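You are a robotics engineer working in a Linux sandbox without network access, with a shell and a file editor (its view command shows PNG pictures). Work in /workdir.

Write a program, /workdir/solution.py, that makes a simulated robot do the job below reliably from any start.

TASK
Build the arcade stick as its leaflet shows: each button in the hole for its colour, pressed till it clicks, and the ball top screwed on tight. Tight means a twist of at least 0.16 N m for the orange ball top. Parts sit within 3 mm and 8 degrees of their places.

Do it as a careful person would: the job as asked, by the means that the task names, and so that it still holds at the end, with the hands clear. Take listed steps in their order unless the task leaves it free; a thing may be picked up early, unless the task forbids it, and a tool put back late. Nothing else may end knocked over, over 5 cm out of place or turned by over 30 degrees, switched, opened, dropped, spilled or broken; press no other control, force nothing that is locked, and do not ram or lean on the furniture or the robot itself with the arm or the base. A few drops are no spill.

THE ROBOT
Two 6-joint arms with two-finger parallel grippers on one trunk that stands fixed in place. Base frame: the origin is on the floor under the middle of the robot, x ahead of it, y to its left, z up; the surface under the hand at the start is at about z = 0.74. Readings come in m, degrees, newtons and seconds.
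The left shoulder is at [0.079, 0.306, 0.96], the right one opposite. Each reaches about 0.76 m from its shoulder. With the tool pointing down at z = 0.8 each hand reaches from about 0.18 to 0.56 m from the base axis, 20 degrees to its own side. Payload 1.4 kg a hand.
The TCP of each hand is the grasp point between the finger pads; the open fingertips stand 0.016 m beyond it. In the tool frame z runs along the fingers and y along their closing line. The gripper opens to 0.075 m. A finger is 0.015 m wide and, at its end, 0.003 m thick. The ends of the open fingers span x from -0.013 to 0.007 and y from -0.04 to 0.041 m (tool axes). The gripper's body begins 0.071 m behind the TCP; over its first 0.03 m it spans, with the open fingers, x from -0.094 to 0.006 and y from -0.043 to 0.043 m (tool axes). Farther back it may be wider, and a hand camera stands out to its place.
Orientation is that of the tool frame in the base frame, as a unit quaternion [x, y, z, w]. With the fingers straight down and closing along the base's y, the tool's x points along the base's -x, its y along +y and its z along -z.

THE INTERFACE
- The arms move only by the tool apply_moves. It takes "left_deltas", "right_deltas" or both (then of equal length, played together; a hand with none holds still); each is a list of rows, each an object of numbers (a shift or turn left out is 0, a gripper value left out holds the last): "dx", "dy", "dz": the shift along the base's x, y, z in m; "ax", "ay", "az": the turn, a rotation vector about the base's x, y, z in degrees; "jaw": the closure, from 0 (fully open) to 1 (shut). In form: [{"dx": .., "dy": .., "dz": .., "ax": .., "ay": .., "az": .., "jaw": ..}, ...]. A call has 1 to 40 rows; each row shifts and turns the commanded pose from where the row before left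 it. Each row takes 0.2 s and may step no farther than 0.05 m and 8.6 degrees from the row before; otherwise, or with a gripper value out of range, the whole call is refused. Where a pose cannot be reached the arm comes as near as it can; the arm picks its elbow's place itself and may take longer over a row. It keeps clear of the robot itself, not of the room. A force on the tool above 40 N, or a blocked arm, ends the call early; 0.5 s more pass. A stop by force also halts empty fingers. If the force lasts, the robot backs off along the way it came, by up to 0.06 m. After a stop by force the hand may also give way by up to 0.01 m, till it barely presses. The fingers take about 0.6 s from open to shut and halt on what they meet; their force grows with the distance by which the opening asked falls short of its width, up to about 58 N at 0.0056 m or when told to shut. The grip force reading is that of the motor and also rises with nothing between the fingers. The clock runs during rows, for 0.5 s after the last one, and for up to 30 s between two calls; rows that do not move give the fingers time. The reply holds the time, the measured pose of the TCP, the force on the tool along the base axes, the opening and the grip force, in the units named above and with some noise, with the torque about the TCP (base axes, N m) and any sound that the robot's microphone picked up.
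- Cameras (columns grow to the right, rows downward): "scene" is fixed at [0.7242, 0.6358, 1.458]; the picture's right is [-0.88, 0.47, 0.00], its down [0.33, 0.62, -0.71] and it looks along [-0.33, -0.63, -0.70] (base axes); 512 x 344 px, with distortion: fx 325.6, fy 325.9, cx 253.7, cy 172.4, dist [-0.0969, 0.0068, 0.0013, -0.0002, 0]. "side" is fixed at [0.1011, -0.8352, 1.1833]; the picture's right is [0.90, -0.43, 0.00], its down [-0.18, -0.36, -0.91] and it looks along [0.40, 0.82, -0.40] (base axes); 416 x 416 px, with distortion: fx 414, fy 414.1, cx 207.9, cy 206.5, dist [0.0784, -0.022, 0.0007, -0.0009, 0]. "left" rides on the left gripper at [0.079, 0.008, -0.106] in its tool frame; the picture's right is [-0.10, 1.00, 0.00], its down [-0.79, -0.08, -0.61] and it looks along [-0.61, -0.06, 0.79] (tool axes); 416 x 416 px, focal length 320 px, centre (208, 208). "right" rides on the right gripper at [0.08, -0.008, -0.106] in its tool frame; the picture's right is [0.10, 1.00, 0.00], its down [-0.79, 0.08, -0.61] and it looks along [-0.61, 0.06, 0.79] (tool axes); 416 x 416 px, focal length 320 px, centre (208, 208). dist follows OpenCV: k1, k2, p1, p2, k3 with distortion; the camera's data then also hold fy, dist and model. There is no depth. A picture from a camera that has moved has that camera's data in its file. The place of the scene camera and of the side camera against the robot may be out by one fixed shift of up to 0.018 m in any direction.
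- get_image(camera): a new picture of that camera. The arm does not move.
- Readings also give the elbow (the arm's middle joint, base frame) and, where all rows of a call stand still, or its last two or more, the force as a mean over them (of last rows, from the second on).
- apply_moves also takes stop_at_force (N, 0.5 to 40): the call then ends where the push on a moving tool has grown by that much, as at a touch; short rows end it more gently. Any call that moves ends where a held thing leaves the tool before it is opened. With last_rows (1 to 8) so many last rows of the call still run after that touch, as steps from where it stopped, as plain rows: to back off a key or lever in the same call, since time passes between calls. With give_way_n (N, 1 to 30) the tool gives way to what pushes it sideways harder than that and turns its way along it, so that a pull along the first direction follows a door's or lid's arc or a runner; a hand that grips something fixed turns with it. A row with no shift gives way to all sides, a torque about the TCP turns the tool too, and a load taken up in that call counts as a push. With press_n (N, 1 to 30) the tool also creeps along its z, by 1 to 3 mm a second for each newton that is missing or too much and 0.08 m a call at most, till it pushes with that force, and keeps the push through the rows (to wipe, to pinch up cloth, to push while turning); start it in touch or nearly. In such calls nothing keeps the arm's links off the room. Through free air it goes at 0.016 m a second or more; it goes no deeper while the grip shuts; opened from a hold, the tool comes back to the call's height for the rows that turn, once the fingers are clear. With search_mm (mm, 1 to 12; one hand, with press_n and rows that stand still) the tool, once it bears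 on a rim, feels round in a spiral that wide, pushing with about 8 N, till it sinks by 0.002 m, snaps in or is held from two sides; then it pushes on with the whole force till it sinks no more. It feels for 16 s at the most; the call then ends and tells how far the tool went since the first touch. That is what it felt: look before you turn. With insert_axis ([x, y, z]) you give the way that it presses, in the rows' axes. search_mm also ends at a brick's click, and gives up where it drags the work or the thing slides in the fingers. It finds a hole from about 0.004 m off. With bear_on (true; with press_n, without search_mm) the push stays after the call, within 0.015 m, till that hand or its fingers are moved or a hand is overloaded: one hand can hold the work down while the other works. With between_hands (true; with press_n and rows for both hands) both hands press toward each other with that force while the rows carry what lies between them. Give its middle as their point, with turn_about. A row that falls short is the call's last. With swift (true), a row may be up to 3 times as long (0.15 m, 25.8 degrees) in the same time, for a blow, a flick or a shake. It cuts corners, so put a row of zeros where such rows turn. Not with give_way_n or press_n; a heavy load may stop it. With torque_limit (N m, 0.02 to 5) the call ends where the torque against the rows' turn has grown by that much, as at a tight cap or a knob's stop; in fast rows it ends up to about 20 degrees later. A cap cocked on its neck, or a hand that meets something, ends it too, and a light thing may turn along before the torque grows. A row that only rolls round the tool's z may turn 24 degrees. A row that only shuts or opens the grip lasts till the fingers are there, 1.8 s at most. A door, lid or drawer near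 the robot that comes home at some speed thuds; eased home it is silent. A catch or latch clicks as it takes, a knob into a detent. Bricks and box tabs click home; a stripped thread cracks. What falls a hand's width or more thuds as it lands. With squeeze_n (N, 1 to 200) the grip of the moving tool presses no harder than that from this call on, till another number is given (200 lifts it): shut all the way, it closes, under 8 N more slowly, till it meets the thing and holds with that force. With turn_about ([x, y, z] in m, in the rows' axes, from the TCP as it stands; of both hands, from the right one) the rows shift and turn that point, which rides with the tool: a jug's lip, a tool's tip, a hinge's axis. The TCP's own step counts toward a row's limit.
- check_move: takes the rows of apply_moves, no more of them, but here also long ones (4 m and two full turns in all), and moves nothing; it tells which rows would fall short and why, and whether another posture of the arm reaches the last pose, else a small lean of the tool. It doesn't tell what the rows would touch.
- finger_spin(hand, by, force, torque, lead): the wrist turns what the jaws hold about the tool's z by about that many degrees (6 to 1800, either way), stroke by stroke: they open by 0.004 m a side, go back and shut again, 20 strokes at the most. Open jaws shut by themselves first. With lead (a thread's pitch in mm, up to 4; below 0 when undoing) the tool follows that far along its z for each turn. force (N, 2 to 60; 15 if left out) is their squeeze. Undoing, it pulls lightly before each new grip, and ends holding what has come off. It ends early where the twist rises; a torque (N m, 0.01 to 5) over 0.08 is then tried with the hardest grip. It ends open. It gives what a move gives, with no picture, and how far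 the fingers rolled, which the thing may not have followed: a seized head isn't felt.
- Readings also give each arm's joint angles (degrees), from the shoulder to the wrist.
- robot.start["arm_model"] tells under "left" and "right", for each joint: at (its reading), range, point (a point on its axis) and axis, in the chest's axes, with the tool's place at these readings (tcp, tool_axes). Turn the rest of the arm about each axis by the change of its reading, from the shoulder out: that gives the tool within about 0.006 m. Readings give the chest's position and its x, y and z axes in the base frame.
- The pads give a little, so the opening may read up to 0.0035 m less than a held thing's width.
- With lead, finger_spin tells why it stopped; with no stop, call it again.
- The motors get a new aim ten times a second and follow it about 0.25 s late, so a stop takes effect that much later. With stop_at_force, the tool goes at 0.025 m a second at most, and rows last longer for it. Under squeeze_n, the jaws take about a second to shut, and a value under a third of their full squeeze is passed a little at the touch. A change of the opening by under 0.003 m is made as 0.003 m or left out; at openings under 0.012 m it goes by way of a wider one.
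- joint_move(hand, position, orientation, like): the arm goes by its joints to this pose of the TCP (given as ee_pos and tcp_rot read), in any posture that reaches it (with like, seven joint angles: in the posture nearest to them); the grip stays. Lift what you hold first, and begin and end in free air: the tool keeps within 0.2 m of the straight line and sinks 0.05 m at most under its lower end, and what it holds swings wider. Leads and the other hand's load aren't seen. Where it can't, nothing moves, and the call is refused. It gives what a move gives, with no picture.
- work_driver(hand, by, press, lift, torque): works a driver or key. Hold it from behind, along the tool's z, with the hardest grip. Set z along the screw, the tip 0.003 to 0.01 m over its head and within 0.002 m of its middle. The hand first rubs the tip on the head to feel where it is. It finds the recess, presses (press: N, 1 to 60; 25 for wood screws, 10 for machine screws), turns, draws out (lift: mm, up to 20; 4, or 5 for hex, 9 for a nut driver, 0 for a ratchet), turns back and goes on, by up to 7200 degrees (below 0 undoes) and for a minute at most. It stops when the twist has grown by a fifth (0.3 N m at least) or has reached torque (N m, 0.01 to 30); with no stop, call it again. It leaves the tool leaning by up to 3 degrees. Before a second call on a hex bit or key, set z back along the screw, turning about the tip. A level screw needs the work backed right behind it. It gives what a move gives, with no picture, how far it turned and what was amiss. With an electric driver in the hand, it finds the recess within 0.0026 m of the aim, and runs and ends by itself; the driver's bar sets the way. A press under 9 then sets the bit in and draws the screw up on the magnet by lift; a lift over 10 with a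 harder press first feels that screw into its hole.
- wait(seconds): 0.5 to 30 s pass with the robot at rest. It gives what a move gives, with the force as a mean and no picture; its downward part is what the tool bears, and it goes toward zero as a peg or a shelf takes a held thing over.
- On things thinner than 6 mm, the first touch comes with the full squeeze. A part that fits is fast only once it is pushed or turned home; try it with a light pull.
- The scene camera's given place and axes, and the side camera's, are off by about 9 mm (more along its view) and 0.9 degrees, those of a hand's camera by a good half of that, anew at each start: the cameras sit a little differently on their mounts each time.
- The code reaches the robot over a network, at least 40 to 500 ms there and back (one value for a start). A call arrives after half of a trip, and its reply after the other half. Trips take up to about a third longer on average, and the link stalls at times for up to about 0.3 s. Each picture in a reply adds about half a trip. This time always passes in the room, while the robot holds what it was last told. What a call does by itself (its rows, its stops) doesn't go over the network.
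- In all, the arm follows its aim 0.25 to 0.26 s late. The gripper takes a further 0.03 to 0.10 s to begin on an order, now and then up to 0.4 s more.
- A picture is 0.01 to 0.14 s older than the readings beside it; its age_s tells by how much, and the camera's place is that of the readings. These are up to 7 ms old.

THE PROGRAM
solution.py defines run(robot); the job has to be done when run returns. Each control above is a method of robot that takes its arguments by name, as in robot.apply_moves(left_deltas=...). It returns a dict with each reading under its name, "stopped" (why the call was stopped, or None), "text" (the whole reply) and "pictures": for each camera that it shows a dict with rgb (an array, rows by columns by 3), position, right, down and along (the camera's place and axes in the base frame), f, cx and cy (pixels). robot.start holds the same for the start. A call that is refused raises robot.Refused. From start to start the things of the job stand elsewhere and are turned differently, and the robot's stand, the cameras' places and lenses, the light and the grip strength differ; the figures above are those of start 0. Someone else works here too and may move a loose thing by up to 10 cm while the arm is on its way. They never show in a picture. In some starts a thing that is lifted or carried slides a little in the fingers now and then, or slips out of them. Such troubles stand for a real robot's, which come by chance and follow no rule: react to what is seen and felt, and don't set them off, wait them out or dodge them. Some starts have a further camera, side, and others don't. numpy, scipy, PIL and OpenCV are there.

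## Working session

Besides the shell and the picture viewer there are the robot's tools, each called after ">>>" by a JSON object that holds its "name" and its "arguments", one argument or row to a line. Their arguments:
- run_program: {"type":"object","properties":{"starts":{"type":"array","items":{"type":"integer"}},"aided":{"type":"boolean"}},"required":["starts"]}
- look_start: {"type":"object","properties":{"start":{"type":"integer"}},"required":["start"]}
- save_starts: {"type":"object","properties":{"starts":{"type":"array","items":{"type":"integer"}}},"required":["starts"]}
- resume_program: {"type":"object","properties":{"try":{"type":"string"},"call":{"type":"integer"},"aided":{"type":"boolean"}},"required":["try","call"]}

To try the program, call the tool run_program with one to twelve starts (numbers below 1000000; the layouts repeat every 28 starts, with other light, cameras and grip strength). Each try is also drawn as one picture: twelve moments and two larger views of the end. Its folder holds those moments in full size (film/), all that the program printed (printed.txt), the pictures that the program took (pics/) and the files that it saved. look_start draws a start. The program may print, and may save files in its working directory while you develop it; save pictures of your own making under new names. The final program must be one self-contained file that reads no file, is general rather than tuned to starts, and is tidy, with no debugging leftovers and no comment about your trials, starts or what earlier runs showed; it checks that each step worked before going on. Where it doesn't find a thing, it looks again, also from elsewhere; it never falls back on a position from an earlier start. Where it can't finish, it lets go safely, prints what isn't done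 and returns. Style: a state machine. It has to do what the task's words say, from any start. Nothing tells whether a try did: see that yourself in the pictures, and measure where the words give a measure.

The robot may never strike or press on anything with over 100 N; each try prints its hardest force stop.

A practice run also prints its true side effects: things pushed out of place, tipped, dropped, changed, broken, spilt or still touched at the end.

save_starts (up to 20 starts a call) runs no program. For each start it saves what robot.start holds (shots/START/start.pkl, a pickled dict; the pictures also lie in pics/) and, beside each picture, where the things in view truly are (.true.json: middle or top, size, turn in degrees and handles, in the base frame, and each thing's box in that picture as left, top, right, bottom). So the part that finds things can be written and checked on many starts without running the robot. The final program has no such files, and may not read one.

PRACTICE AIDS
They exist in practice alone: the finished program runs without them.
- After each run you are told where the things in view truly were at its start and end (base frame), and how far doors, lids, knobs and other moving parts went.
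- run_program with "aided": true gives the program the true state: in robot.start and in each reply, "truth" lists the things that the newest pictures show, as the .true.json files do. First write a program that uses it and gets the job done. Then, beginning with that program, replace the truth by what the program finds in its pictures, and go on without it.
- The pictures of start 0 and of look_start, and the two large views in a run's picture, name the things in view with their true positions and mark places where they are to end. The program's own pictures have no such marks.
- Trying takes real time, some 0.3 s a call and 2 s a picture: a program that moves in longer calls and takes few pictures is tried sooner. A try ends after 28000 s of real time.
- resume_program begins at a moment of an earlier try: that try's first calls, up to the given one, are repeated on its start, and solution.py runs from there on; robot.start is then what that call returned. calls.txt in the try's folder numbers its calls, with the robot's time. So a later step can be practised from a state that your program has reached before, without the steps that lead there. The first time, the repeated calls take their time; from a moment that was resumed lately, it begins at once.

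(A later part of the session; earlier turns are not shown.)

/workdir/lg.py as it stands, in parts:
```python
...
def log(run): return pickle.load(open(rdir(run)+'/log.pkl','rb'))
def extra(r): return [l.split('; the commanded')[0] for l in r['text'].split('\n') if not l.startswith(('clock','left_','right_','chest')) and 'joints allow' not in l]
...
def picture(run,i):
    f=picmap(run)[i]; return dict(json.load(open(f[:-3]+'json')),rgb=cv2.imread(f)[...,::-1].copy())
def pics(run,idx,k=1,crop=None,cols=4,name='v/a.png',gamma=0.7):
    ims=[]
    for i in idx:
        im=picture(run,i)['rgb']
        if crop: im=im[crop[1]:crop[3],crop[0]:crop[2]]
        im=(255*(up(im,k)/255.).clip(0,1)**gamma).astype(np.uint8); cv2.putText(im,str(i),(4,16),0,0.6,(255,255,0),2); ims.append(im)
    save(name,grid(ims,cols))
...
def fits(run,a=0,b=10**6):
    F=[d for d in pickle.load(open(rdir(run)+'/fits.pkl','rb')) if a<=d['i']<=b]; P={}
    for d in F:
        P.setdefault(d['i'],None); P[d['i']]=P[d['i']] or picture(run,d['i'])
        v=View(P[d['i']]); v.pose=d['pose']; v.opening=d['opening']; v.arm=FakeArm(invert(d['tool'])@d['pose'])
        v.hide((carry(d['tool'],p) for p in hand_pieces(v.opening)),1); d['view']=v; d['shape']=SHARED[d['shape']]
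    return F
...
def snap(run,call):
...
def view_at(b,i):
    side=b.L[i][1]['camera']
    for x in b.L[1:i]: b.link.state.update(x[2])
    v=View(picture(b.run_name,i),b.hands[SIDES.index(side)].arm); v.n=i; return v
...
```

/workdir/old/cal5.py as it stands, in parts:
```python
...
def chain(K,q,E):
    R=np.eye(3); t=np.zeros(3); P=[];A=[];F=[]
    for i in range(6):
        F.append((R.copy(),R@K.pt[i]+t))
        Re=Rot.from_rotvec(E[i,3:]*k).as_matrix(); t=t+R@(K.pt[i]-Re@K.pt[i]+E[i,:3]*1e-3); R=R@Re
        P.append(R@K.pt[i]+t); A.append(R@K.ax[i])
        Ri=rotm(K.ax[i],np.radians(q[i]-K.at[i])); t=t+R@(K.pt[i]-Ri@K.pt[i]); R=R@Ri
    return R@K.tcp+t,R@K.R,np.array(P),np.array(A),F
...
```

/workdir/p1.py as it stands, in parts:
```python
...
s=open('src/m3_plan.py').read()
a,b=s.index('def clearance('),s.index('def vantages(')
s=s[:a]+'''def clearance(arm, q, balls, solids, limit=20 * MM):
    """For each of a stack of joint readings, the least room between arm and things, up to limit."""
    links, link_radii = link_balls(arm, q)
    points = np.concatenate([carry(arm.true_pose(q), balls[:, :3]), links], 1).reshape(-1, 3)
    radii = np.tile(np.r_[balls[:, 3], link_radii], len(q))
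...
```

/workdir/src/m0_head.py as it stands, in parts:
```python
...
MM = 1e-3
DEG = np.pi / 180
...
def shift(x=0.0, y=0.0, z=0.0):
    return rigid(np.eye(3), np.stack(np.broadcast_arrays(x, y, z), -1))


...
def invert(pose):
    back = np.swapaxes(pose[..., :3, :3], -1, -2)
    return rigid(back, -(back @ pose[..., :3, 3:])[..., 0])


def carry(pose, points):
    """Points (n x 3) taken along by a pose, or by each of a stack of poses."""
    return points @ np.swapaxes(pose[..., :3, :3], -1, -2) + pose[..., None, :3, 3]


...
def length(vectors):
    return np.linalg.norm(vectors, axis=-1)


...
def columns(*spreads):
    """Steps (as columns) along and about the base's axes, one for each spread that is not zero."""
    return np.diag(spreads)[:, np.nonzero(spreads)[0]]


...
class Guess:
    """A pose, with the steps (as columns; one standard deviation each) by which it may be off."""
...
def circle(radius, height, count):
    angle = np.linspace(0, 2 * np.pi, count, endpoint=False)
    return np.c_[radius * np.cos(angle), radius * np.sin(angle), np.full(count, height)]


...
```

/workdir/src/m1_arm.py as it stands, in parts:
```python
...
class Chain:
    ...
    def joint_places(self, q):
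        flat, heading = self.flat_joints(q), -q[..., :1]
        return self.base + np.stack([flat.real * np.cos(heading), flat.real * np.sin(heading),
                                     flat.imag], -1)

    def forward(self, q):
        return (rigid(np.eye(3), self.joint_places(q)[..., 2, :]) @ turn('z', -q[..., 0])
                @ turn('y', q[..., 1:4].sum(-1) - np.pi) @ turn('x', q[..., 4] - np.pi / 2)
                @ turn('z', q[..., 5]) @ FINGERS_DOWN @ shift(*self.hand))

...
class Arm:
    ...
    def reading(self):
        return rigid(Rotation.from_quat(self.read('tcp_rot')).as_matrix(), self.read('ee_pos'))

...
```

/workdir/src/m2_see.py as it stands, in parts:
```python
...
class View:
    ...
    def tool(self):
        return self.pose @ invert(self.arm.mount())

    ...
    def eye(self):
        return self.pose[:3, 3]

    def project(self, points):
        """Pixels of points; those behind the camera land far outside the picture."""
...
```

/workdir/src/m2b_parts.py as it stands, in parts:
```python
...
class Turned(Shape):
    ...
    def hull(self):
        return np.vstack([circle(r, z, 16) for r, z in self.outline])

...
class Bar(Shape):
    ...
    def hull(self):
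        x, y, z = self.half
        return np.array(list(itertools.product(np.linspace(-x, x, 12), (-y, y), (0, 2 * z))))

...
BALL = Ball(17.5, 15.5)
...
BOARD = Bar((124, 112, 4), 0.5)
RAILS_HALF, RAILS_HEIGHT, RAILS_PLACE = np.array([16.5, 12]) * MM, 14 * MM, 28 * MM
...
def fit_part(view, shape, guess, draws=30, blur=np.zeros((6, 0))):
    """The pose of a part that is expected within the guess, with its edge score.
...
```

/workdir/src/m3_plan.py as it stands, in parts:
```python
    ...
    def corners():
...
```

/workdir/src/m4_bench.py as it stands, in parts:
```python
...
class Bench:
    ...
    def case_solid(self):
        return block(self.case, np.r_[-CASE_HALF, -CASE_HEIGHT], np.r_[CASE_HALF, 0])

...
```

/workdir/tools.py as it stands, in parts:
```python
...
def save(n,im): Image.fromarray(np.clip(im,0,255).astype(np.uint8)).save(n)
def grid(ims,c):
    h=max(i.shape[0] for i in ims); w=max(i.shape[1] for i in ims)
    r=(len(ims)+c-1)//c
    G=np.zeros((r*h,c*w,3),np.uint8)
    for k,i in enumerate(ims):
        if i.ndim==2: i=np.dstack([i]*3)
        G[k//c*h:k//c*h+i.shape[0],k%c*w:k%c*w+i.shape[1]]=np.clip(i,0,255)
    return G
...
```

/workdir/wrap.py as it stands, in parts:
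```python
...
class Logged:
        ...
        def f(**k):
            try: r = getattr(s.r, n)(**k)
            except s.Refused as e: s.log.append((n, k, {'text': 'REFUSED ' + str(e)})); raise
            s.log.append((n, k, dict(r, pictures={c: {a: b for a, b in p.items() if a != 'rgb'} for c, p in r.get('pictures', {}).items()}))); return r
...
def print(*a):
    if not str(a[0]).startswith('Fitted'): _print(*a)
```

View /workdir/v/a.png

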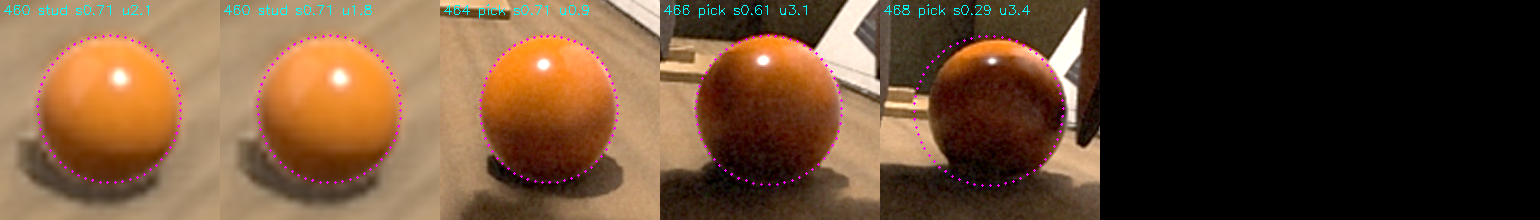

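```bash
cd /workdir && sed -i 's/from functools import cache, reduce, cached_property/from functools import cache, cached_property, reduce/' src/m0_head.py && sed -n 12p src/m0_head.py && cat > t105.py <<'E'
from t83 import *
run='046_start165'; L=log(run)
for d in fits(run,458,655):
    if d['state']!='pick': continue
    T=[t for t in L[d['i']][2].get('truth') or [] if 'ball' in t['name']]
    c=lambda p: (carry(p,BALL.middle[None])[0]*1e3).round(1)
    print(d['i'],'guess',c(d['guess'][0]),'sd',(length(d['guess'][1][:3])*1e3).round(1),'fit',c(d['fit']),'seen',c(d['seen']),'true',T and T[0]['centre'],'eye',(d['pose'][:3,3]*1e3).round(),'s %.2f u %.1f'%(d['score'],d['surprise']))
pics(run,[464,466,468,494,496,498,500,647],cols=4)
print(np.round(L[467][2]['right_joint angles'] if 'right_joint angles' in L[467][2] else [k for k in L[467][2]],1))
E
python3 t105.py; sed -n 1,175p src/m1_arm.py
```

```text
from functools import cache, cached_property, reduce
464 guess [670.3 -16.2 755.5] sd [5.7 6.  0.7] fit [672.  -17.1 755.1] seen [672.3 -16.2 754.7] true [0.666, -0.015, 0.756] eye [ 620. -178.  811.] s 0.71 u 0.9
466 guess [672.  -17.1 755.1] sd [0.7 1.6 0.6] fit [673.7 -16.7 754.7] seen [674.6 -13.8 753.9] true [0.666, -0.015, 0.756] eye [ 628. -164.  777.] s 0.61 u 3.1
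468 guess [673.7 -16.7 754.7] sd [0.7 1.5 0.5] fit [675.7 -19.3 753.9] seen [675.8 -18.8 753.8] true [0.666, -0.015, 0.756] eye [ 631. -156.  760.] s 0.29 u 3.4
492 guess [671.  -17.  755.5] sd [6.2 6.5 0.8] fit [671.7 -16.4 755. ] seen [672.1 -15.3 754.5] true [0.666, -0.015, 0.756] eye [ 619. -181.  813.] s 0.75 u 1.0
494 guess [671.7 -16.4 755. ] sd [0.7 1.7 0.7] fit [673.7 -16.6 754.9] seen [674.6 -13.6 754.1] true [0.666, -0.015, 0.756] eye [ 627. -164.  779.] s 0.58 u 3.7
496 guess [673.7 -16.6 754.9] sd [0.7 1.5 0.5] fit [676.9 -17.5 754.3] seen [678.4 -12.9 753.6] true [0.666, -0.015, 0.756] eye [ 629. -156.  762.] s 0.60 u 5.6
498 guess [676.9 -17.5 754.3] sd [0.7 1.5 0.4] fit [678.6 -20.3 753.8] seen [678.8 -19.8 753.7] true [0.666, -0.015, 0.756] eye [ 633. -157.  767.] s 0.31 u 3.0
500 guess [678.6 -20.3 753.8] sd [0.7 1.4 0.5] fit [680.  -22.9 752.9] seen [680.1 -22.6 752.8] true [0.666, -0.015, 0.756] eye [ 636. -160.  763.] s 0.30 u 3.2
523 guess [671.6 -16.  755.5] sd [6.2 6.5 0.8] fit [672.8 -19.6 754.7] seen [673.2 -18.3 754.2] true [0.666, -0.015, 0.756] eye [ 620. -178.  811.] s 0.73 u 1.4
525 guess [672.8 -19.6 754.7] sd [0.7 1.7 0.7] fit [673.5 -17.6 755.2] seen [674.5 -14.1 754.3] true [0.666, -0.015, 0.756] eye [ 629. -170.  779.] s 0.62 u 3.8
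527 guess [673.5 -17.6 755.2] sd [0.7 1.5 0.5] fit [675.8 -21.7 754.3] seen [675.6 -22.3 754.4] true [0.666, -0.015, 0.756] eye [ 631. -157.  762.] s 0.31 u 4.5
552 guess [671.3 -17.3 755.5] sd [6.3 6.5 0.8] fit [673.1 -18.5 755.1] seen [673.4 -17.6 754.7] true [0.666, -0.015, 0.756] eye [ 618. -179.  810.] s 0.70 u 0.8
554 guess [673.1 -18.5 755.1] sd [0.8 1.7 0.6] fit [673.8 -16.6 755.2] seen [674.6 -13.9 754.5] true [0.666, -0.015, 0.756] eye [ 630. -169.  781.] s 0.60 u 2.9
556 guess [673.8 -16.6 755.2] sd [0.7 1.5 0.5] fit [676.7 -18.4 753.9] seen [677.5 -15.7 753.5] true [0.666, -0.015, 0.756] eye [ 629. -156.  762.] s 0.45 u 5.0
558 guess [676.7 -18.4 753.9] sd [0.7 1.5 0.4] fit [678.5 -20.8 753.2] seen [678.8 -19.7 753. ] true [0.666, -0.015, 0.756] eye [ 634. -157.  763.] s 0.16 u 3.3
583 guess [671.1 -16.3 755.5] sd [6.2 6.5 0.8] fit [672.9 -18.8 755. ] seen [673.2 -17.8 754.5] true [0.666, -0.015, 0.756] eye [ 619. -179.  813.] s 0.73 u 1.0
585 guess [672.9 -18.8 755. ] sd [0.7 1.6 0.7] fit [673.7 -17.  755.1] seen [674.8 -13.5 754.2] true [0.666, -0.015, 0.756] eye [ 628. -169.  778.] s 0.61 u 3.4
587 guess [673.7 -17.  755.1] sd [0.7 1.5 0.5] fit [676.  -20.5 754.1] seen [676.  -20.6 754.2] true [0.666, -0.015, 0.756] eye [ 632. -156.  764.] s 0.32 u 4.2
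612 guess [673.2 -15.4 755.5] sd [6.2 6.5 0.8] fit [673.6 -19.  754.9] seen [673.9 -18.  754.4] true [0.666, -0.015, 0.756] eye [ 621. -176.  813.] s 0.69 u 1.2
614 guess [673.6 -19.  754.9] sd [0.7 1.6 0.7] fit [673.9 -16.5 755.2] seen [675.  -12.9 754.3] true [0.666, -0.015, 0.756] eye [ 629. -168.  778.] s 0.63 u 3.6
616 guess [673.9 -16.5 755.2] sd [0.7 1.5 0.5] fit [676.  -19.8 754.8] seen [676.1 -19.6 754.8] true [0.666, -0.015, 0.756] eye [ 630. -157.  763.] s 0.33 u 3.5
618 guess [676.  -19.8 754.8] sd [0.7 1.5 0.5] fit [677.9 -23.5 754.2] seen [677.8 -24.  754.3] true [0.666, -0.015, 0.756] eye [ 633. -159.  762.] s 0.30 u 3.6
642 guess [672.3 -16.1 755.5] sd [6.3 6.5 0.8] fit [672.8 -18.9 754.9] seen [673.1 -17.8 754.4] true [0.666, -0.015, 0.756] eye [ 620. -177.  813.] s 0.70 u 1.2
644 guess [672.8 -18.9 754.9] sd [0.7 1.7 0.7] fit [673.4 -17.1 755. ] seen [674.4 -13.7 754.2] true [0.666, -0.015, 0.756] eye [ 626. -169.  776.] s 0.61 u 3.2
646 guess [673.4 -17.1 755. ] sd [0.7 1.5 0.5] fit [675.9 -19.8 754.5] seen [676.3 -18.5 754.3] true [0.666, -0.015, 0.756] eye [ 629. -158.  760.] s 0.38 u 4.0
648 guess [675.9 -19.8 754.5] sd [0.7 1.5 0.4] fit [677.1 -22.6 753.9] seen [677.1 -22.7 753.9] true [0.666, -0.015, 0.756] eye [ 634. -158.  768.] s 0.33 u 2.8
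650 guess [677.1 -22.6 753.9] sd [0.7 1.5 0.5] fit [679.  -25.5 753.5] seen [679.2 -24.9 753.4] true [0.666, -0.015, 0.756] eye [ 635. -162.  765.] s 0.33 u 3.1
652 guess [679.  -25.5 753.5] sd [0.7 1.4 0.4] fit [679.8 -25.8 753.6] seen [680.  -24.9 753.5] true [0.666, -0.015, 0.756] eye [ 635. -166.  761.] s 0.31 u 1.3


# ---------------------------------------------------------------------------------------------
# The arms: kinematics, calibration and motion

LEAST_BEND = 14 * DEG      # with a straighter elbow, the arm does not come to rest


class Chain:
    """The nominal kinematics of an arm. Points in the arm's plane are complex: reach + i height."""

    def __init__(self, start, side):
        model = start['arm_model'][side]
        joints = [0, 1, 3, 4, 5, 6]
        chest = rigid(np.transpose(start['chest axes']), start['chest position'])
        points = carry(chest, np.array(model['point'])[joints])
        sense = np.array([-np.sign(model['axis'][0][2]), 1, 1, 1, 1, 1])
        at = np.array(model['at'])[joints] * sense * DEG
        axis = chest[:3, :3] @ model['axis'][5]
        wrist = points[4] + axis * ((points[5] - points[4]) @ axis)
        self.limits = np.sort(np.array(model['range'])[joints].T * sense * DEG, axis=0)
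        self.base = points[0] * [1, 1, 0]
        flat = carry(turn('z', at[0]), np.vstack([points[1:4], wrist]) - self.base) @ [1, 0, 1j]
        self.shoulder = flat[0]
        self.links = np.diff(flat) * np.exp(1j * np.cumsum(at[1:4]))
        self.straight = np.angle(self.links[1] / self.links[0])    # the elbow's angle at full reach
        self.first_pose = chest @ rigid(np.transpose(model['tool_axes']), model['tcp'])
        self.hand = -carry(invert(self.first_pose), wrist[None])[0]

    def flat_joints(self, q):
        """The elbow, the forearm's end and the wrist's middle in the arm's plane."""
        return self.shoulder + np.cumsum(self.links * np.exp(-1j * np.cumsum(q[..., 1:4], -1)), -1)

    def joint_places(self, q):
        flat, heading = self.flat_joints(q), -q[..., :1]
        return self.base + np.stack([flat.real * np.cos(heading), flat.real * np.sin(heading),
                                     flat.imag], -1)

    def forward(self, q):
        return (rigid(np.eye(3), self.joint_places(q)[..., 2, :]) @ turn('z', -q[..., 0])
                @ turn('y', q[..., 1:4].sum(-1) - np.pi) @ turn('x', q[..., 4] - np.pi / 2)
                @ turn('z', q[..., 5]) @ FINGERS_DOWN @ shift(*self.hand))

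    def inverse(self, pose, least_bend=0.0):
        """The joint angles for a pose; out of reach, those with the elbow at its least bend."""
        wrist = pose[..., :3, 3] - pose[..., :3, :3] @ self.hand - self.base
        q1 = -np.arctan2(wrist[..., 1], wrist[..., 0])
        m = turn('z', q1) @ pose @ FINGERS_DOWN
        total = np.arctan2(m[..., 0, 2], m[..., 2, 2]) + np.pi
        q5 = np.pi / 2 - np.arcsin(np.clip(m[..., 1, 2], -1, 1))
        q6 = np.arctan2(m[..., 1, 0], m[..., 1, 1])
        upper, fore, last = self.links
        span = length(wrist[..., :2]) + 1j * wrist[..., 2] - last * np.exp(-1j * total)
        span = span - self.shoulder
        bend = (abs(span) ** 2 - abs(upper) ** 2 - abs(fore) ** 2) / (2 * abs(upper * fore))
        q3 = self.straight + np.arccos(np.clip(bend, -1, np.cos(least_bend)))
        q2 = np.angle((upper + fore * np.exp(-1j * q3)) / span)
        return np.stack([q1, q2, q3, total - q2 - q3, q5, q6], -1)

    def slack(self, q):
        """How far the joints are from their limits, and the elbow from being nearly straight."""
        to_limits = np.minimum(q - self.limits[0], self.limits[1] - q).min(-1)
        return np.minimum(to_limits, (q[..., 2] - self.straight - LEAST_BEND) / 2)

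    def gravity(self, q):
        """Rough torques (N m) of the arm's weight on its joints 2 to 5."""
        elbow, forearm, wrist = np.moveaxis(self.flat_joints(q).real, -1, 0)
        lean, roll = q[..., 1:4].sum(-1), q[..., 4]
        hand = wrist + 0.069 * np.sin(lean) * np.sin(roll)
        joints = [self.shoulder.real, elbow, forearm]
        masses = [(1.0, (joints[0] + elbow) / 2), (0.9, (elbow + forearm) / 2),
                  (0.4, (forearm + wrist) / 2), (1.05, hand)]
        torques = [sum(m * (r - joints[k]) for m, r in masses[k:]) for k in range(3)]
        return 9.81 * np.stack(torques + [-1.05 * 0.069 * np.cos(lean) * np.cos(roll)], -1)


# What lies between an arm's readings and its true pose: a step of its base, offsets of its six
# joints, the give of joints 2 to 5 per N m, and a step of its camera on the tool.
BASE, OFFSETS, GIVE, MOUNT = slice(0, 6), slice(6, 12), slice(12, 16), slice(16, 22)
ERROR_MEAN = np.r_[0, 0, 0, 0, -0.9 * DEG, 0, np.zeros(6),
                   np.array([0.05, 0.02, 0.33, 0.65]) * DEG, np.zeros(6)]
ERROR_SPREAD = np.r_[[4 * MM] * 3, np.array([0.25, 0.4, 0.4]) * DEG,
                     np.array([0.4, 0.5, 0.4, 3.3, 1.8, 3.0, 0.02, 0.04, 0.12, 0.15]) * DEG,
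                     [5 * MM] * 3, [0.5 * DEG] * 3]
UNMODELLED = np.r_[[0.4 * MM] * 3, [0.07 * DEG] * 3]
BACKLASH = 0.1 * DEG
CAMERA_PLACES = {'left': (0.0795, 0.0078, -0.1063), 'right': (0.0795, -0.0078, -0.1063)}
STIFFNESS = np.array([80, 80, 80, 10, 10, 10])   # of the joints' servos, N m per radian


class Arm:
    """One arm. Poses are true ones unless they are called readings."""

    def __init__(self, link, side):
        self.link, self.side = link, side
        self.chain = Chain(link.state, side)
        camera = camera_pose(link.state['pictures'][side])
        on_tool = invert(self.chain.first_pose) @ camera
        self.given_mount = rigid(on_tool[:3, :3], CAMERA_PLACES[side])
        # The pictures give the camera's place with a small, fixed offset against the readings.
        self.picture_offset = (camera - self.chain.first_pose @ self.given_mount)[:3, 3]
        self.pivot = tool_pose(self.chain.base + [0.29, 0, 0.8], 0, 0)
        self.errors, self.error_spread = ERROR_MEAN.copy(), np.diag(ERROR_SPREAD)
        self.sightings, self.finger_fit, self.calibrated = [], None, False
        self.gains = np.ones(3)        # for the camera's red, green and blue
        self.command, self.in_step = self.reading, False
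        self.shunned = []      # poses of the tool at which something has gone wrong

    # -- the error model

    def bent(self, q, errors):
        give = errors[..., GIVE] * self.chain.gravity(q)
        return q + errors[..., OFFSETS] + np.pad(give, [(0, 0)] * (give.ndim - 1) + [(1, 1)])

    def base_pose(self, errors):
        """The arm's base, which is set so that the tool is about right at the pivot."""
        there = self.chain.forward(self.bent(self.chain.inverse(self.pivot), errors))
        return (displaced(rigid(np.eye(3), self.pivot[:3, 3]), errors[..., BASE])
                @ rigid(np.eye(3), -there[..., :3, 3]))

    def true_pose(self, q, errors=None):
        errors = self.errors if errors is None else errors
        return self.base_pose(errors) @ self.chain.forward(self.bent(q, errors))

    def joints_for(self, pose):
        """The joint readings at which the tool truly has the pose."""
        wanted = self.chain.inverse(invert(self.base_pose(self.errors)) @ pose)
        q = wanted - self.errors[OFFSETS]
        for _ in range(2):
            q = q + wanted - self.bent(q, self.errors)
        return q

    def slack(self, q):
        bend = self.bent(q, self.errors)[..., 2] - self.chain.straight
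        return np.minimum(self.chain.slack(q), (bend - 10 * DEG) / 2)

    def mount(self, errors=None):
        return displaced(self.given_mount, (self.errors if errors is None else errors)[..., MOUNT])

    def camera(self, q, errors=None):
        return self.true_pose(q, errors) @ self.mount(errors)

    def play(self, q):
        """Steps of the camera (as columns) that the error model cannot foresee."""
        camera, tool = self.camera(q)[:3, 3], self.true_pose(q)[:3, 3]
        return np.c_[transfer(tool, camera) * UNMODELLED,
                     transfer(self.chain.base, camera)[:, 5] * BACKLASH]

    def doubt(self, q):
        """Steps of the camera (as columns) that span all that is unknown about its pose."""
        trials = self.camera(q, self.errors + 0.1 * self.error_spread.T)
        return np.c_[10 * step_between(self.camera(q), trials).T, self.play(q)]

    def calibrate(self, case, case_spread):
        """Fits the errors to the sightings of case and fingers; returns the case's pose."""
        q = np.array([s.q for s in self.sightings])
        seen = case @ np.array([s.camera for s in self.sightings])
        weights = np.array([np.linalg.inv(np.linalg.cholesky(s.noise)) for s in self.sightings])
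        spread = np.r_[ERROR_SPREAD, case_spread]
        mean = np.r_[ERROR_MEAN, np.zeros(6)]

        def misfits(x):
            x = x * spread + mean
            moved = displaced(case, x[:, None, 22:]) @ invert(case) @ seen
            steps = step_between(moved, self.camera(q, x[:, None, :22]))
            steps = (weights @ steps[..., None])[..., 0]
            if self.finger_fit is None:
                return steps
            mount, weight = self.finger_fit
            fingers = step_between(mount, self.mount(x[:, :22])) @ weight.T
            return np.concatenate([steps, fingers[:, None]], 1)

        x = np.zeros(len(mean))
        for tolerance in (1e4, 1e4, 100, 30, 30, 30):
            trials = misfits(x + 1e-3 * np.eye(len(x) + 1, len(x), -1))Traceback (most recent call last):
  File "/workdir/t105.py", line 8, in <module>
    pics(run,[464,466,468,494,496,498,500,647],cols=4)
    ~~~~^^^^^^^^^^^^^^^^^^^^^^^^^^^^^^^^^^^^^^^^^^^^^^
  File "/workdir/lg.py", line 19, in pics
    im=picture(run,i)['rgb']
       ~~~~~~~^^^^^^^
  File "/workdir/lg.py", line 15, in picture
    f=picmap(run)[i]; return dict(json.load(open(f[:-3]+'json')),rgb=cv2.imread(f)[...,::-1].copy())
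      ~~~~~~~~~~~^^^
KeyError: 647
```

View /workdir/v/a.png

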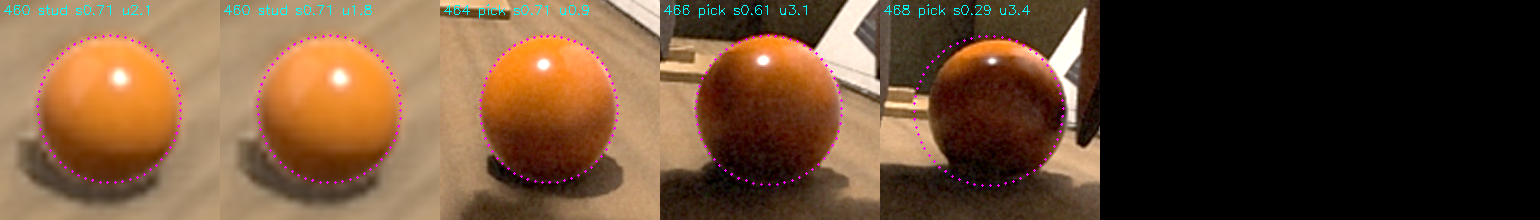

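```bash
cd /workdir && cat > t105.py <<'E'
from t83 import *
run='046_start165'; L=log(run)
pics(run,[464,466,468,494,496,498,500,646],cols=4)
for i in (463,465,467,469,491,493,495,497,499): print(i,L[i][2]['right_joint angles'],L[i][2]['right_ee_pos'],L[i][2]['right_wrist_force'],L[i][2]['right_ft_torque'],extra(L[i][2]))
b=snap(run,460); a=b.hands[1].arm; print(a.errors[:3]*1e3,a.errors[3:16]/DEG,a.errors[16:19]*1e3,a.errors[19:]/DEG,len(a.sightings)); print(np.array([s.q for s in a.sightings]).round(2)/DEG)
E
python3 t105.py; sed -n 175,298p src/m1_arm.py
```

```text
463 [14.6, 69.8, 0.0, 44.6, 21.4, 44.8, -43.2] [0.6557, -0.0451, 0.8292] [1.0, -0.1, -0.3] [0.0, -0.01, 0.02] []
465 [15.7, 77.6, 0.0, 36.9, 20.5, 45.3, -42.2] [0.6628, -0.0311, 0.7959] [-1.1, -0.3, -0.4] [-0.02, -0.01, 0.01] []
467 [16.3, 83.0, 0.0, 29.8, 21.7, 45.7, -41.3] [0.6665, -0.0229, 0.779] [-2.6, -1.5, 0.8] [0.02, -0.02, 0.03] []
469 [16.3, 83.4, 0.0, 29.5, 21.8, 45.8, -41.4] [0.6661, -0.0232, 0.7762] [3.2, 0.1, -1.0] [-0.07, -0.01, 0.03] []
491 [14.3, 69.6, 0.0, 44.7, 22.1, 44.7, -43.7] [0.6551, -0.0482, 0.83] [-3.6, -0.6, 0.5] [0.04, 0.02, 0.0] []
493 [15.7, 77.4, 0.0, 36.9, 20.8, 45.3, -42.2] [0.6629, -0.0308, 0.7983] [-0.8, -0.1, 0.6] [0.03, 0.0, -0.01] []
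495 [16.3, 82.0, 0.0, 31.2, 21.3, 45.8, -41.0] [0.6658, -0.0232, 0.7817] [0.1, -0.8, 0.3] [-0.01, -0.02, -0.02] []
497 [16.2, 82.9, 0.0, 28.7, 22.0, 46.0, -41.4] [0.6712, -0.0234, 0.7871] [-2.0, -0.2, -0.1] [0.04, 0.02, 0.01] []
499 [15.9, 84.2, 0.0, 26.8, 23.2, 45.5, -42.0] [0.6716, -0.0265, 0.7834] [3.2, 0.8, 0.5] [-0.05, 0.13, 0.0] []
[-0.102  0.458  1.232] [ 0.07  -0.654  0.04  -0.039  0.541 -0.384  4.398 -2.73  -3.754  0.041 -0.015  0.312  0.537] [-1.994  0.563 -4.346] [-0.08  -0.008 -0.042] 11
[[-29.221  42.399  70.474  41.826  91.1    -9.167]
 [-37.815  20.054 112.873   9.74   73.339 -32.659]
 [-41.253  59.588  37.242  80.787  64.171 -79.641]
 [-45.837  61.306  45.837  67.609  62.452  71.047]
 [-20.054  59.015  41.826  67.036 127.77   68.182]
 [-24.064  30.367  96.257  35.523 123.759  72.193]
 [-45.837  38.388  80.787  38.961  56.15  -63.025]
 [-50.993  -0.573  92.819  82.506  90.527   0.573]
 [-16.616  -1.146  92.819  82.506  89.954   0.573]
 [-28.648  30.367  67.036  70.474  90.527   0.   ]
 [-28.648  34.377  74.485  44.118  86.517  -5.73 ]]
            trials = misfits(x + 1e-3 * np.eye(len(x) + 1, len(x), -1))
            trust = 1 / np.sqrt(1 + (trials[0] ** 2).sum(-1, keepdims=True) / tolerance)
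            slope = ((trials[1:] - trials[0]) * trust / 1e-3).reshape(len(x), -1)
            information = slope @ slope.T + np.eye(len(x))
            x = x - np.linalg.solve(information, slope @ (trials[0] * trust).ravel() + x)
        self.errors = (x * spread + mean)[:22]
        self.error_spread = ERROR_SPREAD[:, None] * np.linalg.cholesky(
            np.linalg.inv(information)[:22, :22])
        self.misfits = length(trials[0])
        self.calibrated = (self.misfits < 4).sum() > max(5, 0.7 * len(self.misfits))
        return displaced(case, x[22:] * case_spread)

    # -- readings

    def read(self, name):
        return self.link.state[f'{self.side}_{name}']

    @property
    def reading(self):
        return rigid(Rotation.from_quat(self.read('tcp_rot')).as_matrix(), self.read('ee_pos'))

    @property
    def q(self):
        return self.chain.inverse(self.reading)

    @property
    def pose(self):
        return self.true_pose(self.q)

    @property
    def opening(self):
        return self.read('gripper_width')

    # -- motion

    def rows(self, steps, opening=None, **options):
        """Plays steps of the commanded pose; returns why they were stopped, if they were.

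        The robot rounds each row, so what is lost in one is made up in the next.
        """
        rows, wanted, command = [], self.command, self.command
        for step in steps:
            wanted = displaced(wanted, step)
            reachable = self.chain.forward(self.chain.inverse(wanted, LEAST_BEND))
            row = np.rint(step_between(command, reachable) / ROW_UNITS / ROW_GRAIN) * ROW_GRAIN
            command = displaced(command, row * ROW_UNITS)
            rows.append(dict(zip(('dx', 'dy', 'dz', 'ax', 'ay', 'az'), row.round(4).tolist())))
        if opening is not None:
            rows[0]['jaw'] = float(np.clip(1 - opening / FULL_OPENING, 0, 1))
        for first in range(0, len(rows), 40):
            reply = self.link.call('apply_moves', **{f'{self.side}_deltas': rows[first:first + 40]},
                                   **options)
            stopped = reply['stopped'] or 'out of reach' in reply['text'] and 'falls short'
            if stopped:
                self.command, self.in_step = self.reading, False
                return stopped
        self.command = command
        return None

    def get_in_step(self):
        """In free air, makes the robot's commanded pose and the one kept here the same again."""
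        if not self.in_step:
            self.command = self.reading
            self.link.call('joint_move', hand=self.side, position=self.read('ee_pos'),
                           orientation=self.read('tcp_rot'), like=self.read('joint angles'))
            self.in_step = True

    def follow(self, path, stride=40 * MM, swing=7 * DEG, **options):
        """Goes through the joint readings of the path."""
        steps, last = [], self.command
        for pose in self.chain.forward(np.atleast_2d(path)):
            step = step_between(last, pose)
            count = int(max(length(step[:3]) / stride, length(step[3:]) / swing)) + 1
            steps += [step / count] * count
            last = pose
        return self.rows(steps, **options)

    def go(self, pose, **options):
        """Commands a pose nearby; friction leaves the tool a little short of it."""
        return self.follow(self.joints_for(pose), **options)

    def descend(self, pose, up=UP, **options):
        """Goes on down slowly, first on to the line that leads up from the pose. The tool keeps
        its lag, so it ends at the pose."""
        step = step_between(self.reading, self.chain.forward(self.joints_for(pose)))
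        count = max(int(abs(step[2]) / (2.5 * MM)), 1) + 1
        level = step - np.r_[up * step[2] / up[2], 0, 0, 0]
        early = min(count, int(max(length(level[:3]) / (2 * MM), length(level[3:]) / DEG)) + 1)
        steps = [(step - level) / count + level * (k < early) / early for k in range(count)]
        return self.rows(steps, **options)

    def bear(self, poses, forces, **options):
        """Goes through poses at which the tool is held up, and pushes there with the forces."""
        q = self.joints_for(poses)
        nudged = self.chain.forward(q[:, None] + 1e-4 * np.eye(6))[..., :3, 3]
        levers = (nudged - self.chain.forward(q)[:, None, :3, 3]) / 1e-4
        torques = (levers @ np.asarray(forces)[..., None])[..., 0]
        return self.follow(q + torques / STIFFNESS, **options)

    def grip(self, opening, **options):
        """Works the fingers where the tool is, with no pull left in the joints."""
        lag = step_between(self.command, self.reading)
        count = int(max(length(lag[:3]) / (30 * MM), length(lag[3:]) / (7 * DEG))) + 1
        self.rows([lag / count] * count)
        return self.rows([np.zeros(6)], opening=opening, **options)


ROW_UNITS = np.array([1, 1, 1, DEG, DEG, DEG])
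ROW_GRAIN = np.repeat([1e-4, 0.01], 3)
FULL_OPENING = 75 * MM


class Link:
    """The robot, with its newest readings and what its microphone has picked up."""

    def __init__(self, robot):
        self.robot, self.state, self.sounds = robot, dict(robot.start), []

    def call(self, name, **arguments):
        reply = getattr(self.robot, name)(**arguments)
        self.state.update(reply)
        if reply.get('heard'):
            self.sounds.append(str(reply['heard']))
        return reply
```

View /workdir/v/a.png

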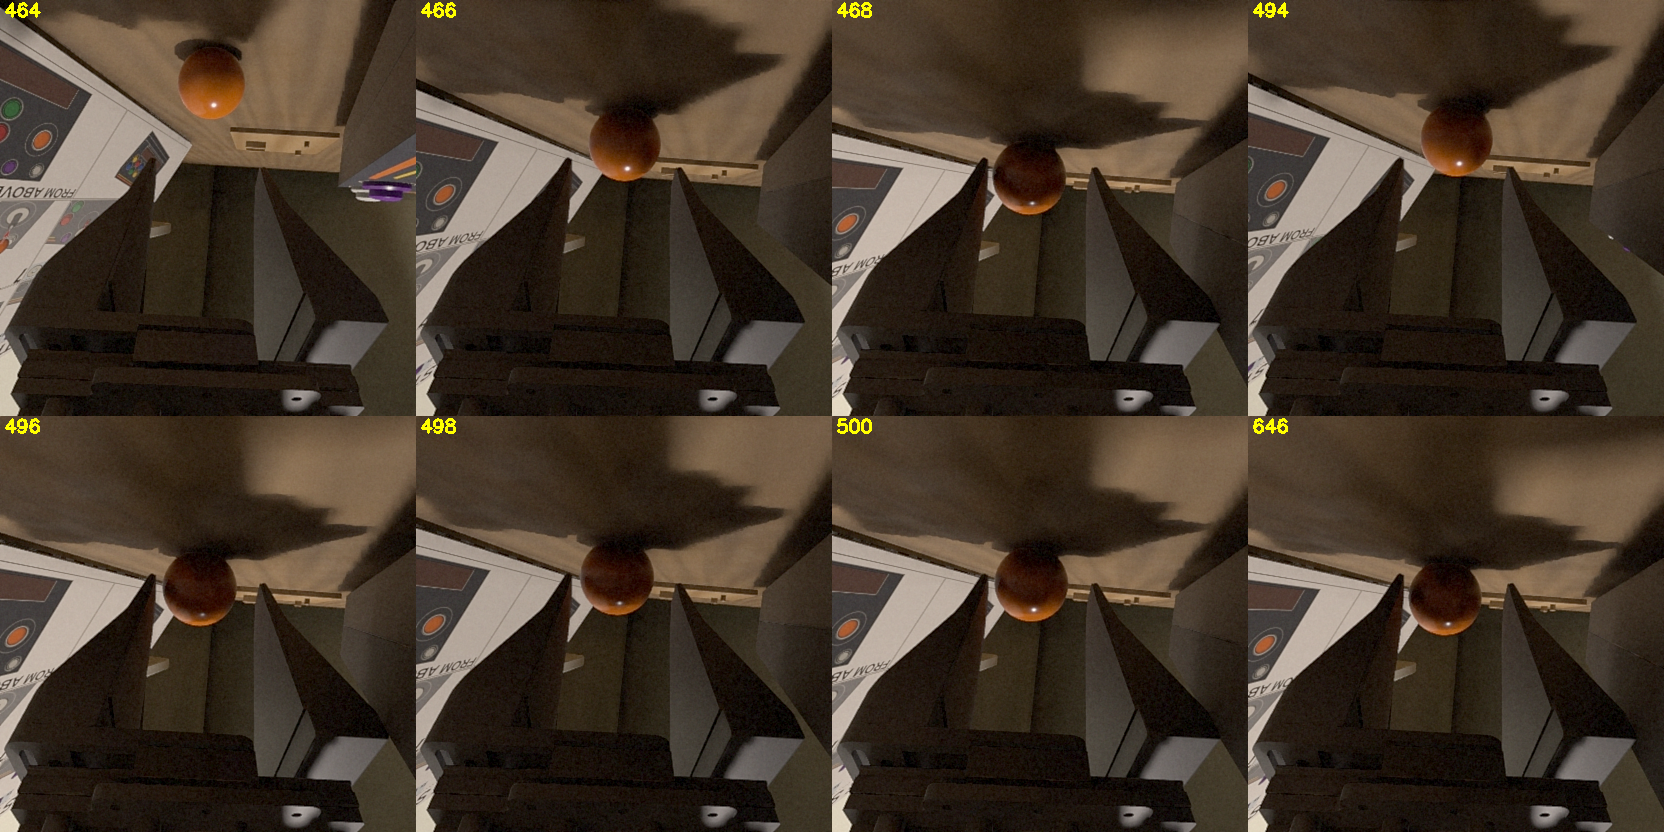

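```bash
cd /workdir && cat > t105.py <<'E'
from t83 import *
run='046_start165'; L=log(run)
b=snap(run,460); a=b.hands[1].arm; print('straight',a.chain.straight/DEG,a.chain.links,a.chain.hand, a.picture_offset)
for i in (464,466,468,492,494,496,498,500):
    v=view_at(b,i); r=L[i-1][2]
    print(i,r['right_joint angles'],(a.q/DEG).round(1),(v.q/DEG).round(1),(a.reading[:3,3]*1e3).round(1),(a.chain.forward(a.q)[:3,3]*1e3).round(1),(a.chain.forward(v.q)[:3,3]*1e3).round(1),(v.tool[:3,3]*1e3).round(1), picture(run,i).get('age_s'))
    g=Guess(shift(0.668,-0.015,0.7555-BALL.middle[2]),columns(8*MM,8*MM,8*MM,0,0,0)); f=fit_part(v,BALL,g); print('    free fit',(carry(f.seen,BALL.middle[None])[0]*1e3).round(1),f.score)
E
python3 t105.py
```

```text
straight 13.761966465752575 [-0.  +0.264j -0.06+0.245j -0.  +0.074j] [0.044 0.    0.166] [ 0.001  0.001 -0.001]
464 [14.6, 69.8, 0.0, 44.6, 21.4, 44.8, -43.2] [-14.6  69.8  44.7  21.4 135.2  43.3] [-14.6  69.7  44.9  21.3 135.   43.3] [655.7 -45.1 829.2] [655.7 -45.1 829.2] [655.7 -45.1 829.2] [659.6 -48.3 811.1] 0.017
    free fit [672.4 -16.1 754.6] 0.7109250886608938
466 [15.7, 77.6, 0.0, 36.9, 20.5, 45.3, -42.2] [-15.7  77.5  37.2  20.3 134.7  42. ] [-15.7  77.5  37.2  20.3 134.5  42.3] [662.8 -31.1 795.9] [662.8 -31.1 795.9] [663.  -31.1 795.6] [666.9 -34.7 777.2] 0.039
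    free fit [674.9 -12.8 753.9] 0.6214876469384452
468 [16.3, 83.0, 0.0, 29.8, 21.7, 45.7, -41.3] [-16.3  83.2  29.5  22.  134.3  41.4] [-16.4  82.7  30.4  21.4 134.   41.4] [666.5 -22.9 779. ] [666.5 -22.9 779. ] [666.6 -22.9 779.1] [670.4 -26.7 760.5] 0.029
    free fit [680.6 -11.1 753.7] 0.6412952585081558
492 [14.3, 69.6, 0.0, 44.7, 22.1, 44.7, -43.7] [-14.3  69.6  44.7  22.1 135.4  43.6] [-14.3  69.5  44.9  21.9 135.2  43.8] [655.1 -48.2 830. ] [655.1 -48.2 830. ] [655.5 -48.8 830. ] [659.2 -52.  812.1] 0.041
    free fit [672.1 -15.2 754.4] 0.7464587644639245
494 [15.7, 77.4, 0.0, 36.9, 20.8, 45.3, -42.2] [-15.7  77.4  36.8  20.8 134.7  42.2] [-15.7  77.1  37.4  20.4 134.5  42.3] [662.9 -30.8 798.3] [662.9 -30.8 798.3] [662.8 -31.  798.1] [666.7 -34.5 779.6] 0.02
    free fit [674.9 -12.7 754.1] 0.6053108423699645
496 [16.3, 82.0, 0.0, 31.2, 21.3, 45.8, -41.0] [-16.4  82.   31.4  21.1 134.1  40.9] [-16.4  81.9  31.7  20.9 134.   41.1] [665.8 -23.2 781.7] [665.8 -23.2 781.7] [665.9 -23.3 781.3] [669.7 -27.  762.7] 0.043
    free fit [678.9 -11.8 753.6] 0.6425910441969342
498 [16.2, 82.9, 0.0, 28.7, 22.0, 46.0, -41.4] [-16.3  82.9  28.7  22.  134.   41.5] [-16.3  82.6  29.1  22.5 133.7  41.6] [671.2 -23.4 787.1] [671.2 -23.4 787.1] [669.6 -24.2 786.3] [673.4 -28.  767.6] 0.036
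    free fit [682.9 -11.7 753.3] 0.6402991352013451
500 [15.9, 84.2, 0.0, 26.8, 23.2, 45.5, -42.0] [-15.9  84.   27.2  22.9 134.4  41.9] [-15.9  83.9  27.3  22.9 134.3  42.1] [671.6 -26.5 783.4] [671.6 -26.5 783.4] [671.8 -26.6 783.2] [675.6 -30.3 764.4] 0.039
    free fit [685.6 -14.  753.4] 0.6299545403969394
```

```bash
cd /workdir && cat > t105.py <<'E'
from t83 import *
run='046_start165'; L=log(run)
b=snap(run,460); a=b.hands[1].arm
ims=[]
T=[t for x in L[:100] for t in x[2].get('truth') or [] if 'board' in t['name'] or 'leaflet' in t['name']]
print({t['name']:t for t in T})
for i in (492,494,496,500):
    v=view_at(b,i); im=(255*(up(v.rgb,2)/255).clip(0,1)**0.55).astype(np.uint8)
    def dots(P,c):
        for u in v.project(P): cv2.circle(im,tuple(np.rint(u*2+0.5).astype(int).tolist()),2,c,-1)
    c=b.bench.case_solid().corners()
    for p in c:
        for q in c:
            if (abs(carry(invert(b.bench.case),np.array([p,q]))@np.eye(3))[0]*0+abs(np.diff(carry(invert(b.bench.case),np.array([p,q])),axis=0)[0])>1e-4).sum()==1: dots(np.linspace(p,q,60),(255,0,255))
    dots(carry(b.bench.rack@shift(y=-RAILS_PLACE,z=-RAILS_HEIGHT),BOARD.hull()),(0,255,0))
    dots(v.eye+5*circle(1,0,360),(0,255,255))
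    ims.append(im[:520]); print(i,(a.chain.joint_places(v.q)*1e3).round())
save('v/a.png',grid(ims,2))
E
python3 t105.py
```

```text
{'lever parts board': {'name': 'lever parts board', 'centre': [0.649, 0.228, 0.747], 'size': [0.124, 0.112, 0.014], 'yaw': -98.0, 'tilt': 0, 'foot_top_z': [0.74, 0.754]}, 'arcade stick leaflet': {'name': 'arcade stick leaflet', 'centre': [0.848, 0.042, 0.873], 'size': [0.42, 0.193, 0.265], 'yaw': -96.0, 'tilt': 0, 'foot_top_z': [0.74, 1.005]}}
492 [[ 319. -234. 1053.]
 [ 559. -173. 1006.]
 [ 609. -160.  952.]]
494 [[ 327. -225. 1019.]
 [ 566. -158.  972.]
 [ 616. -143.  920.]]
496 [[ 330. -221.  997.]
 [ 568. -151.  955.]
 [ 619. -136.  903.]]
500 [[ 332. -223.  988.]
 [ 572. -154.  955.]
 [ 623. -139.  904.]]
```

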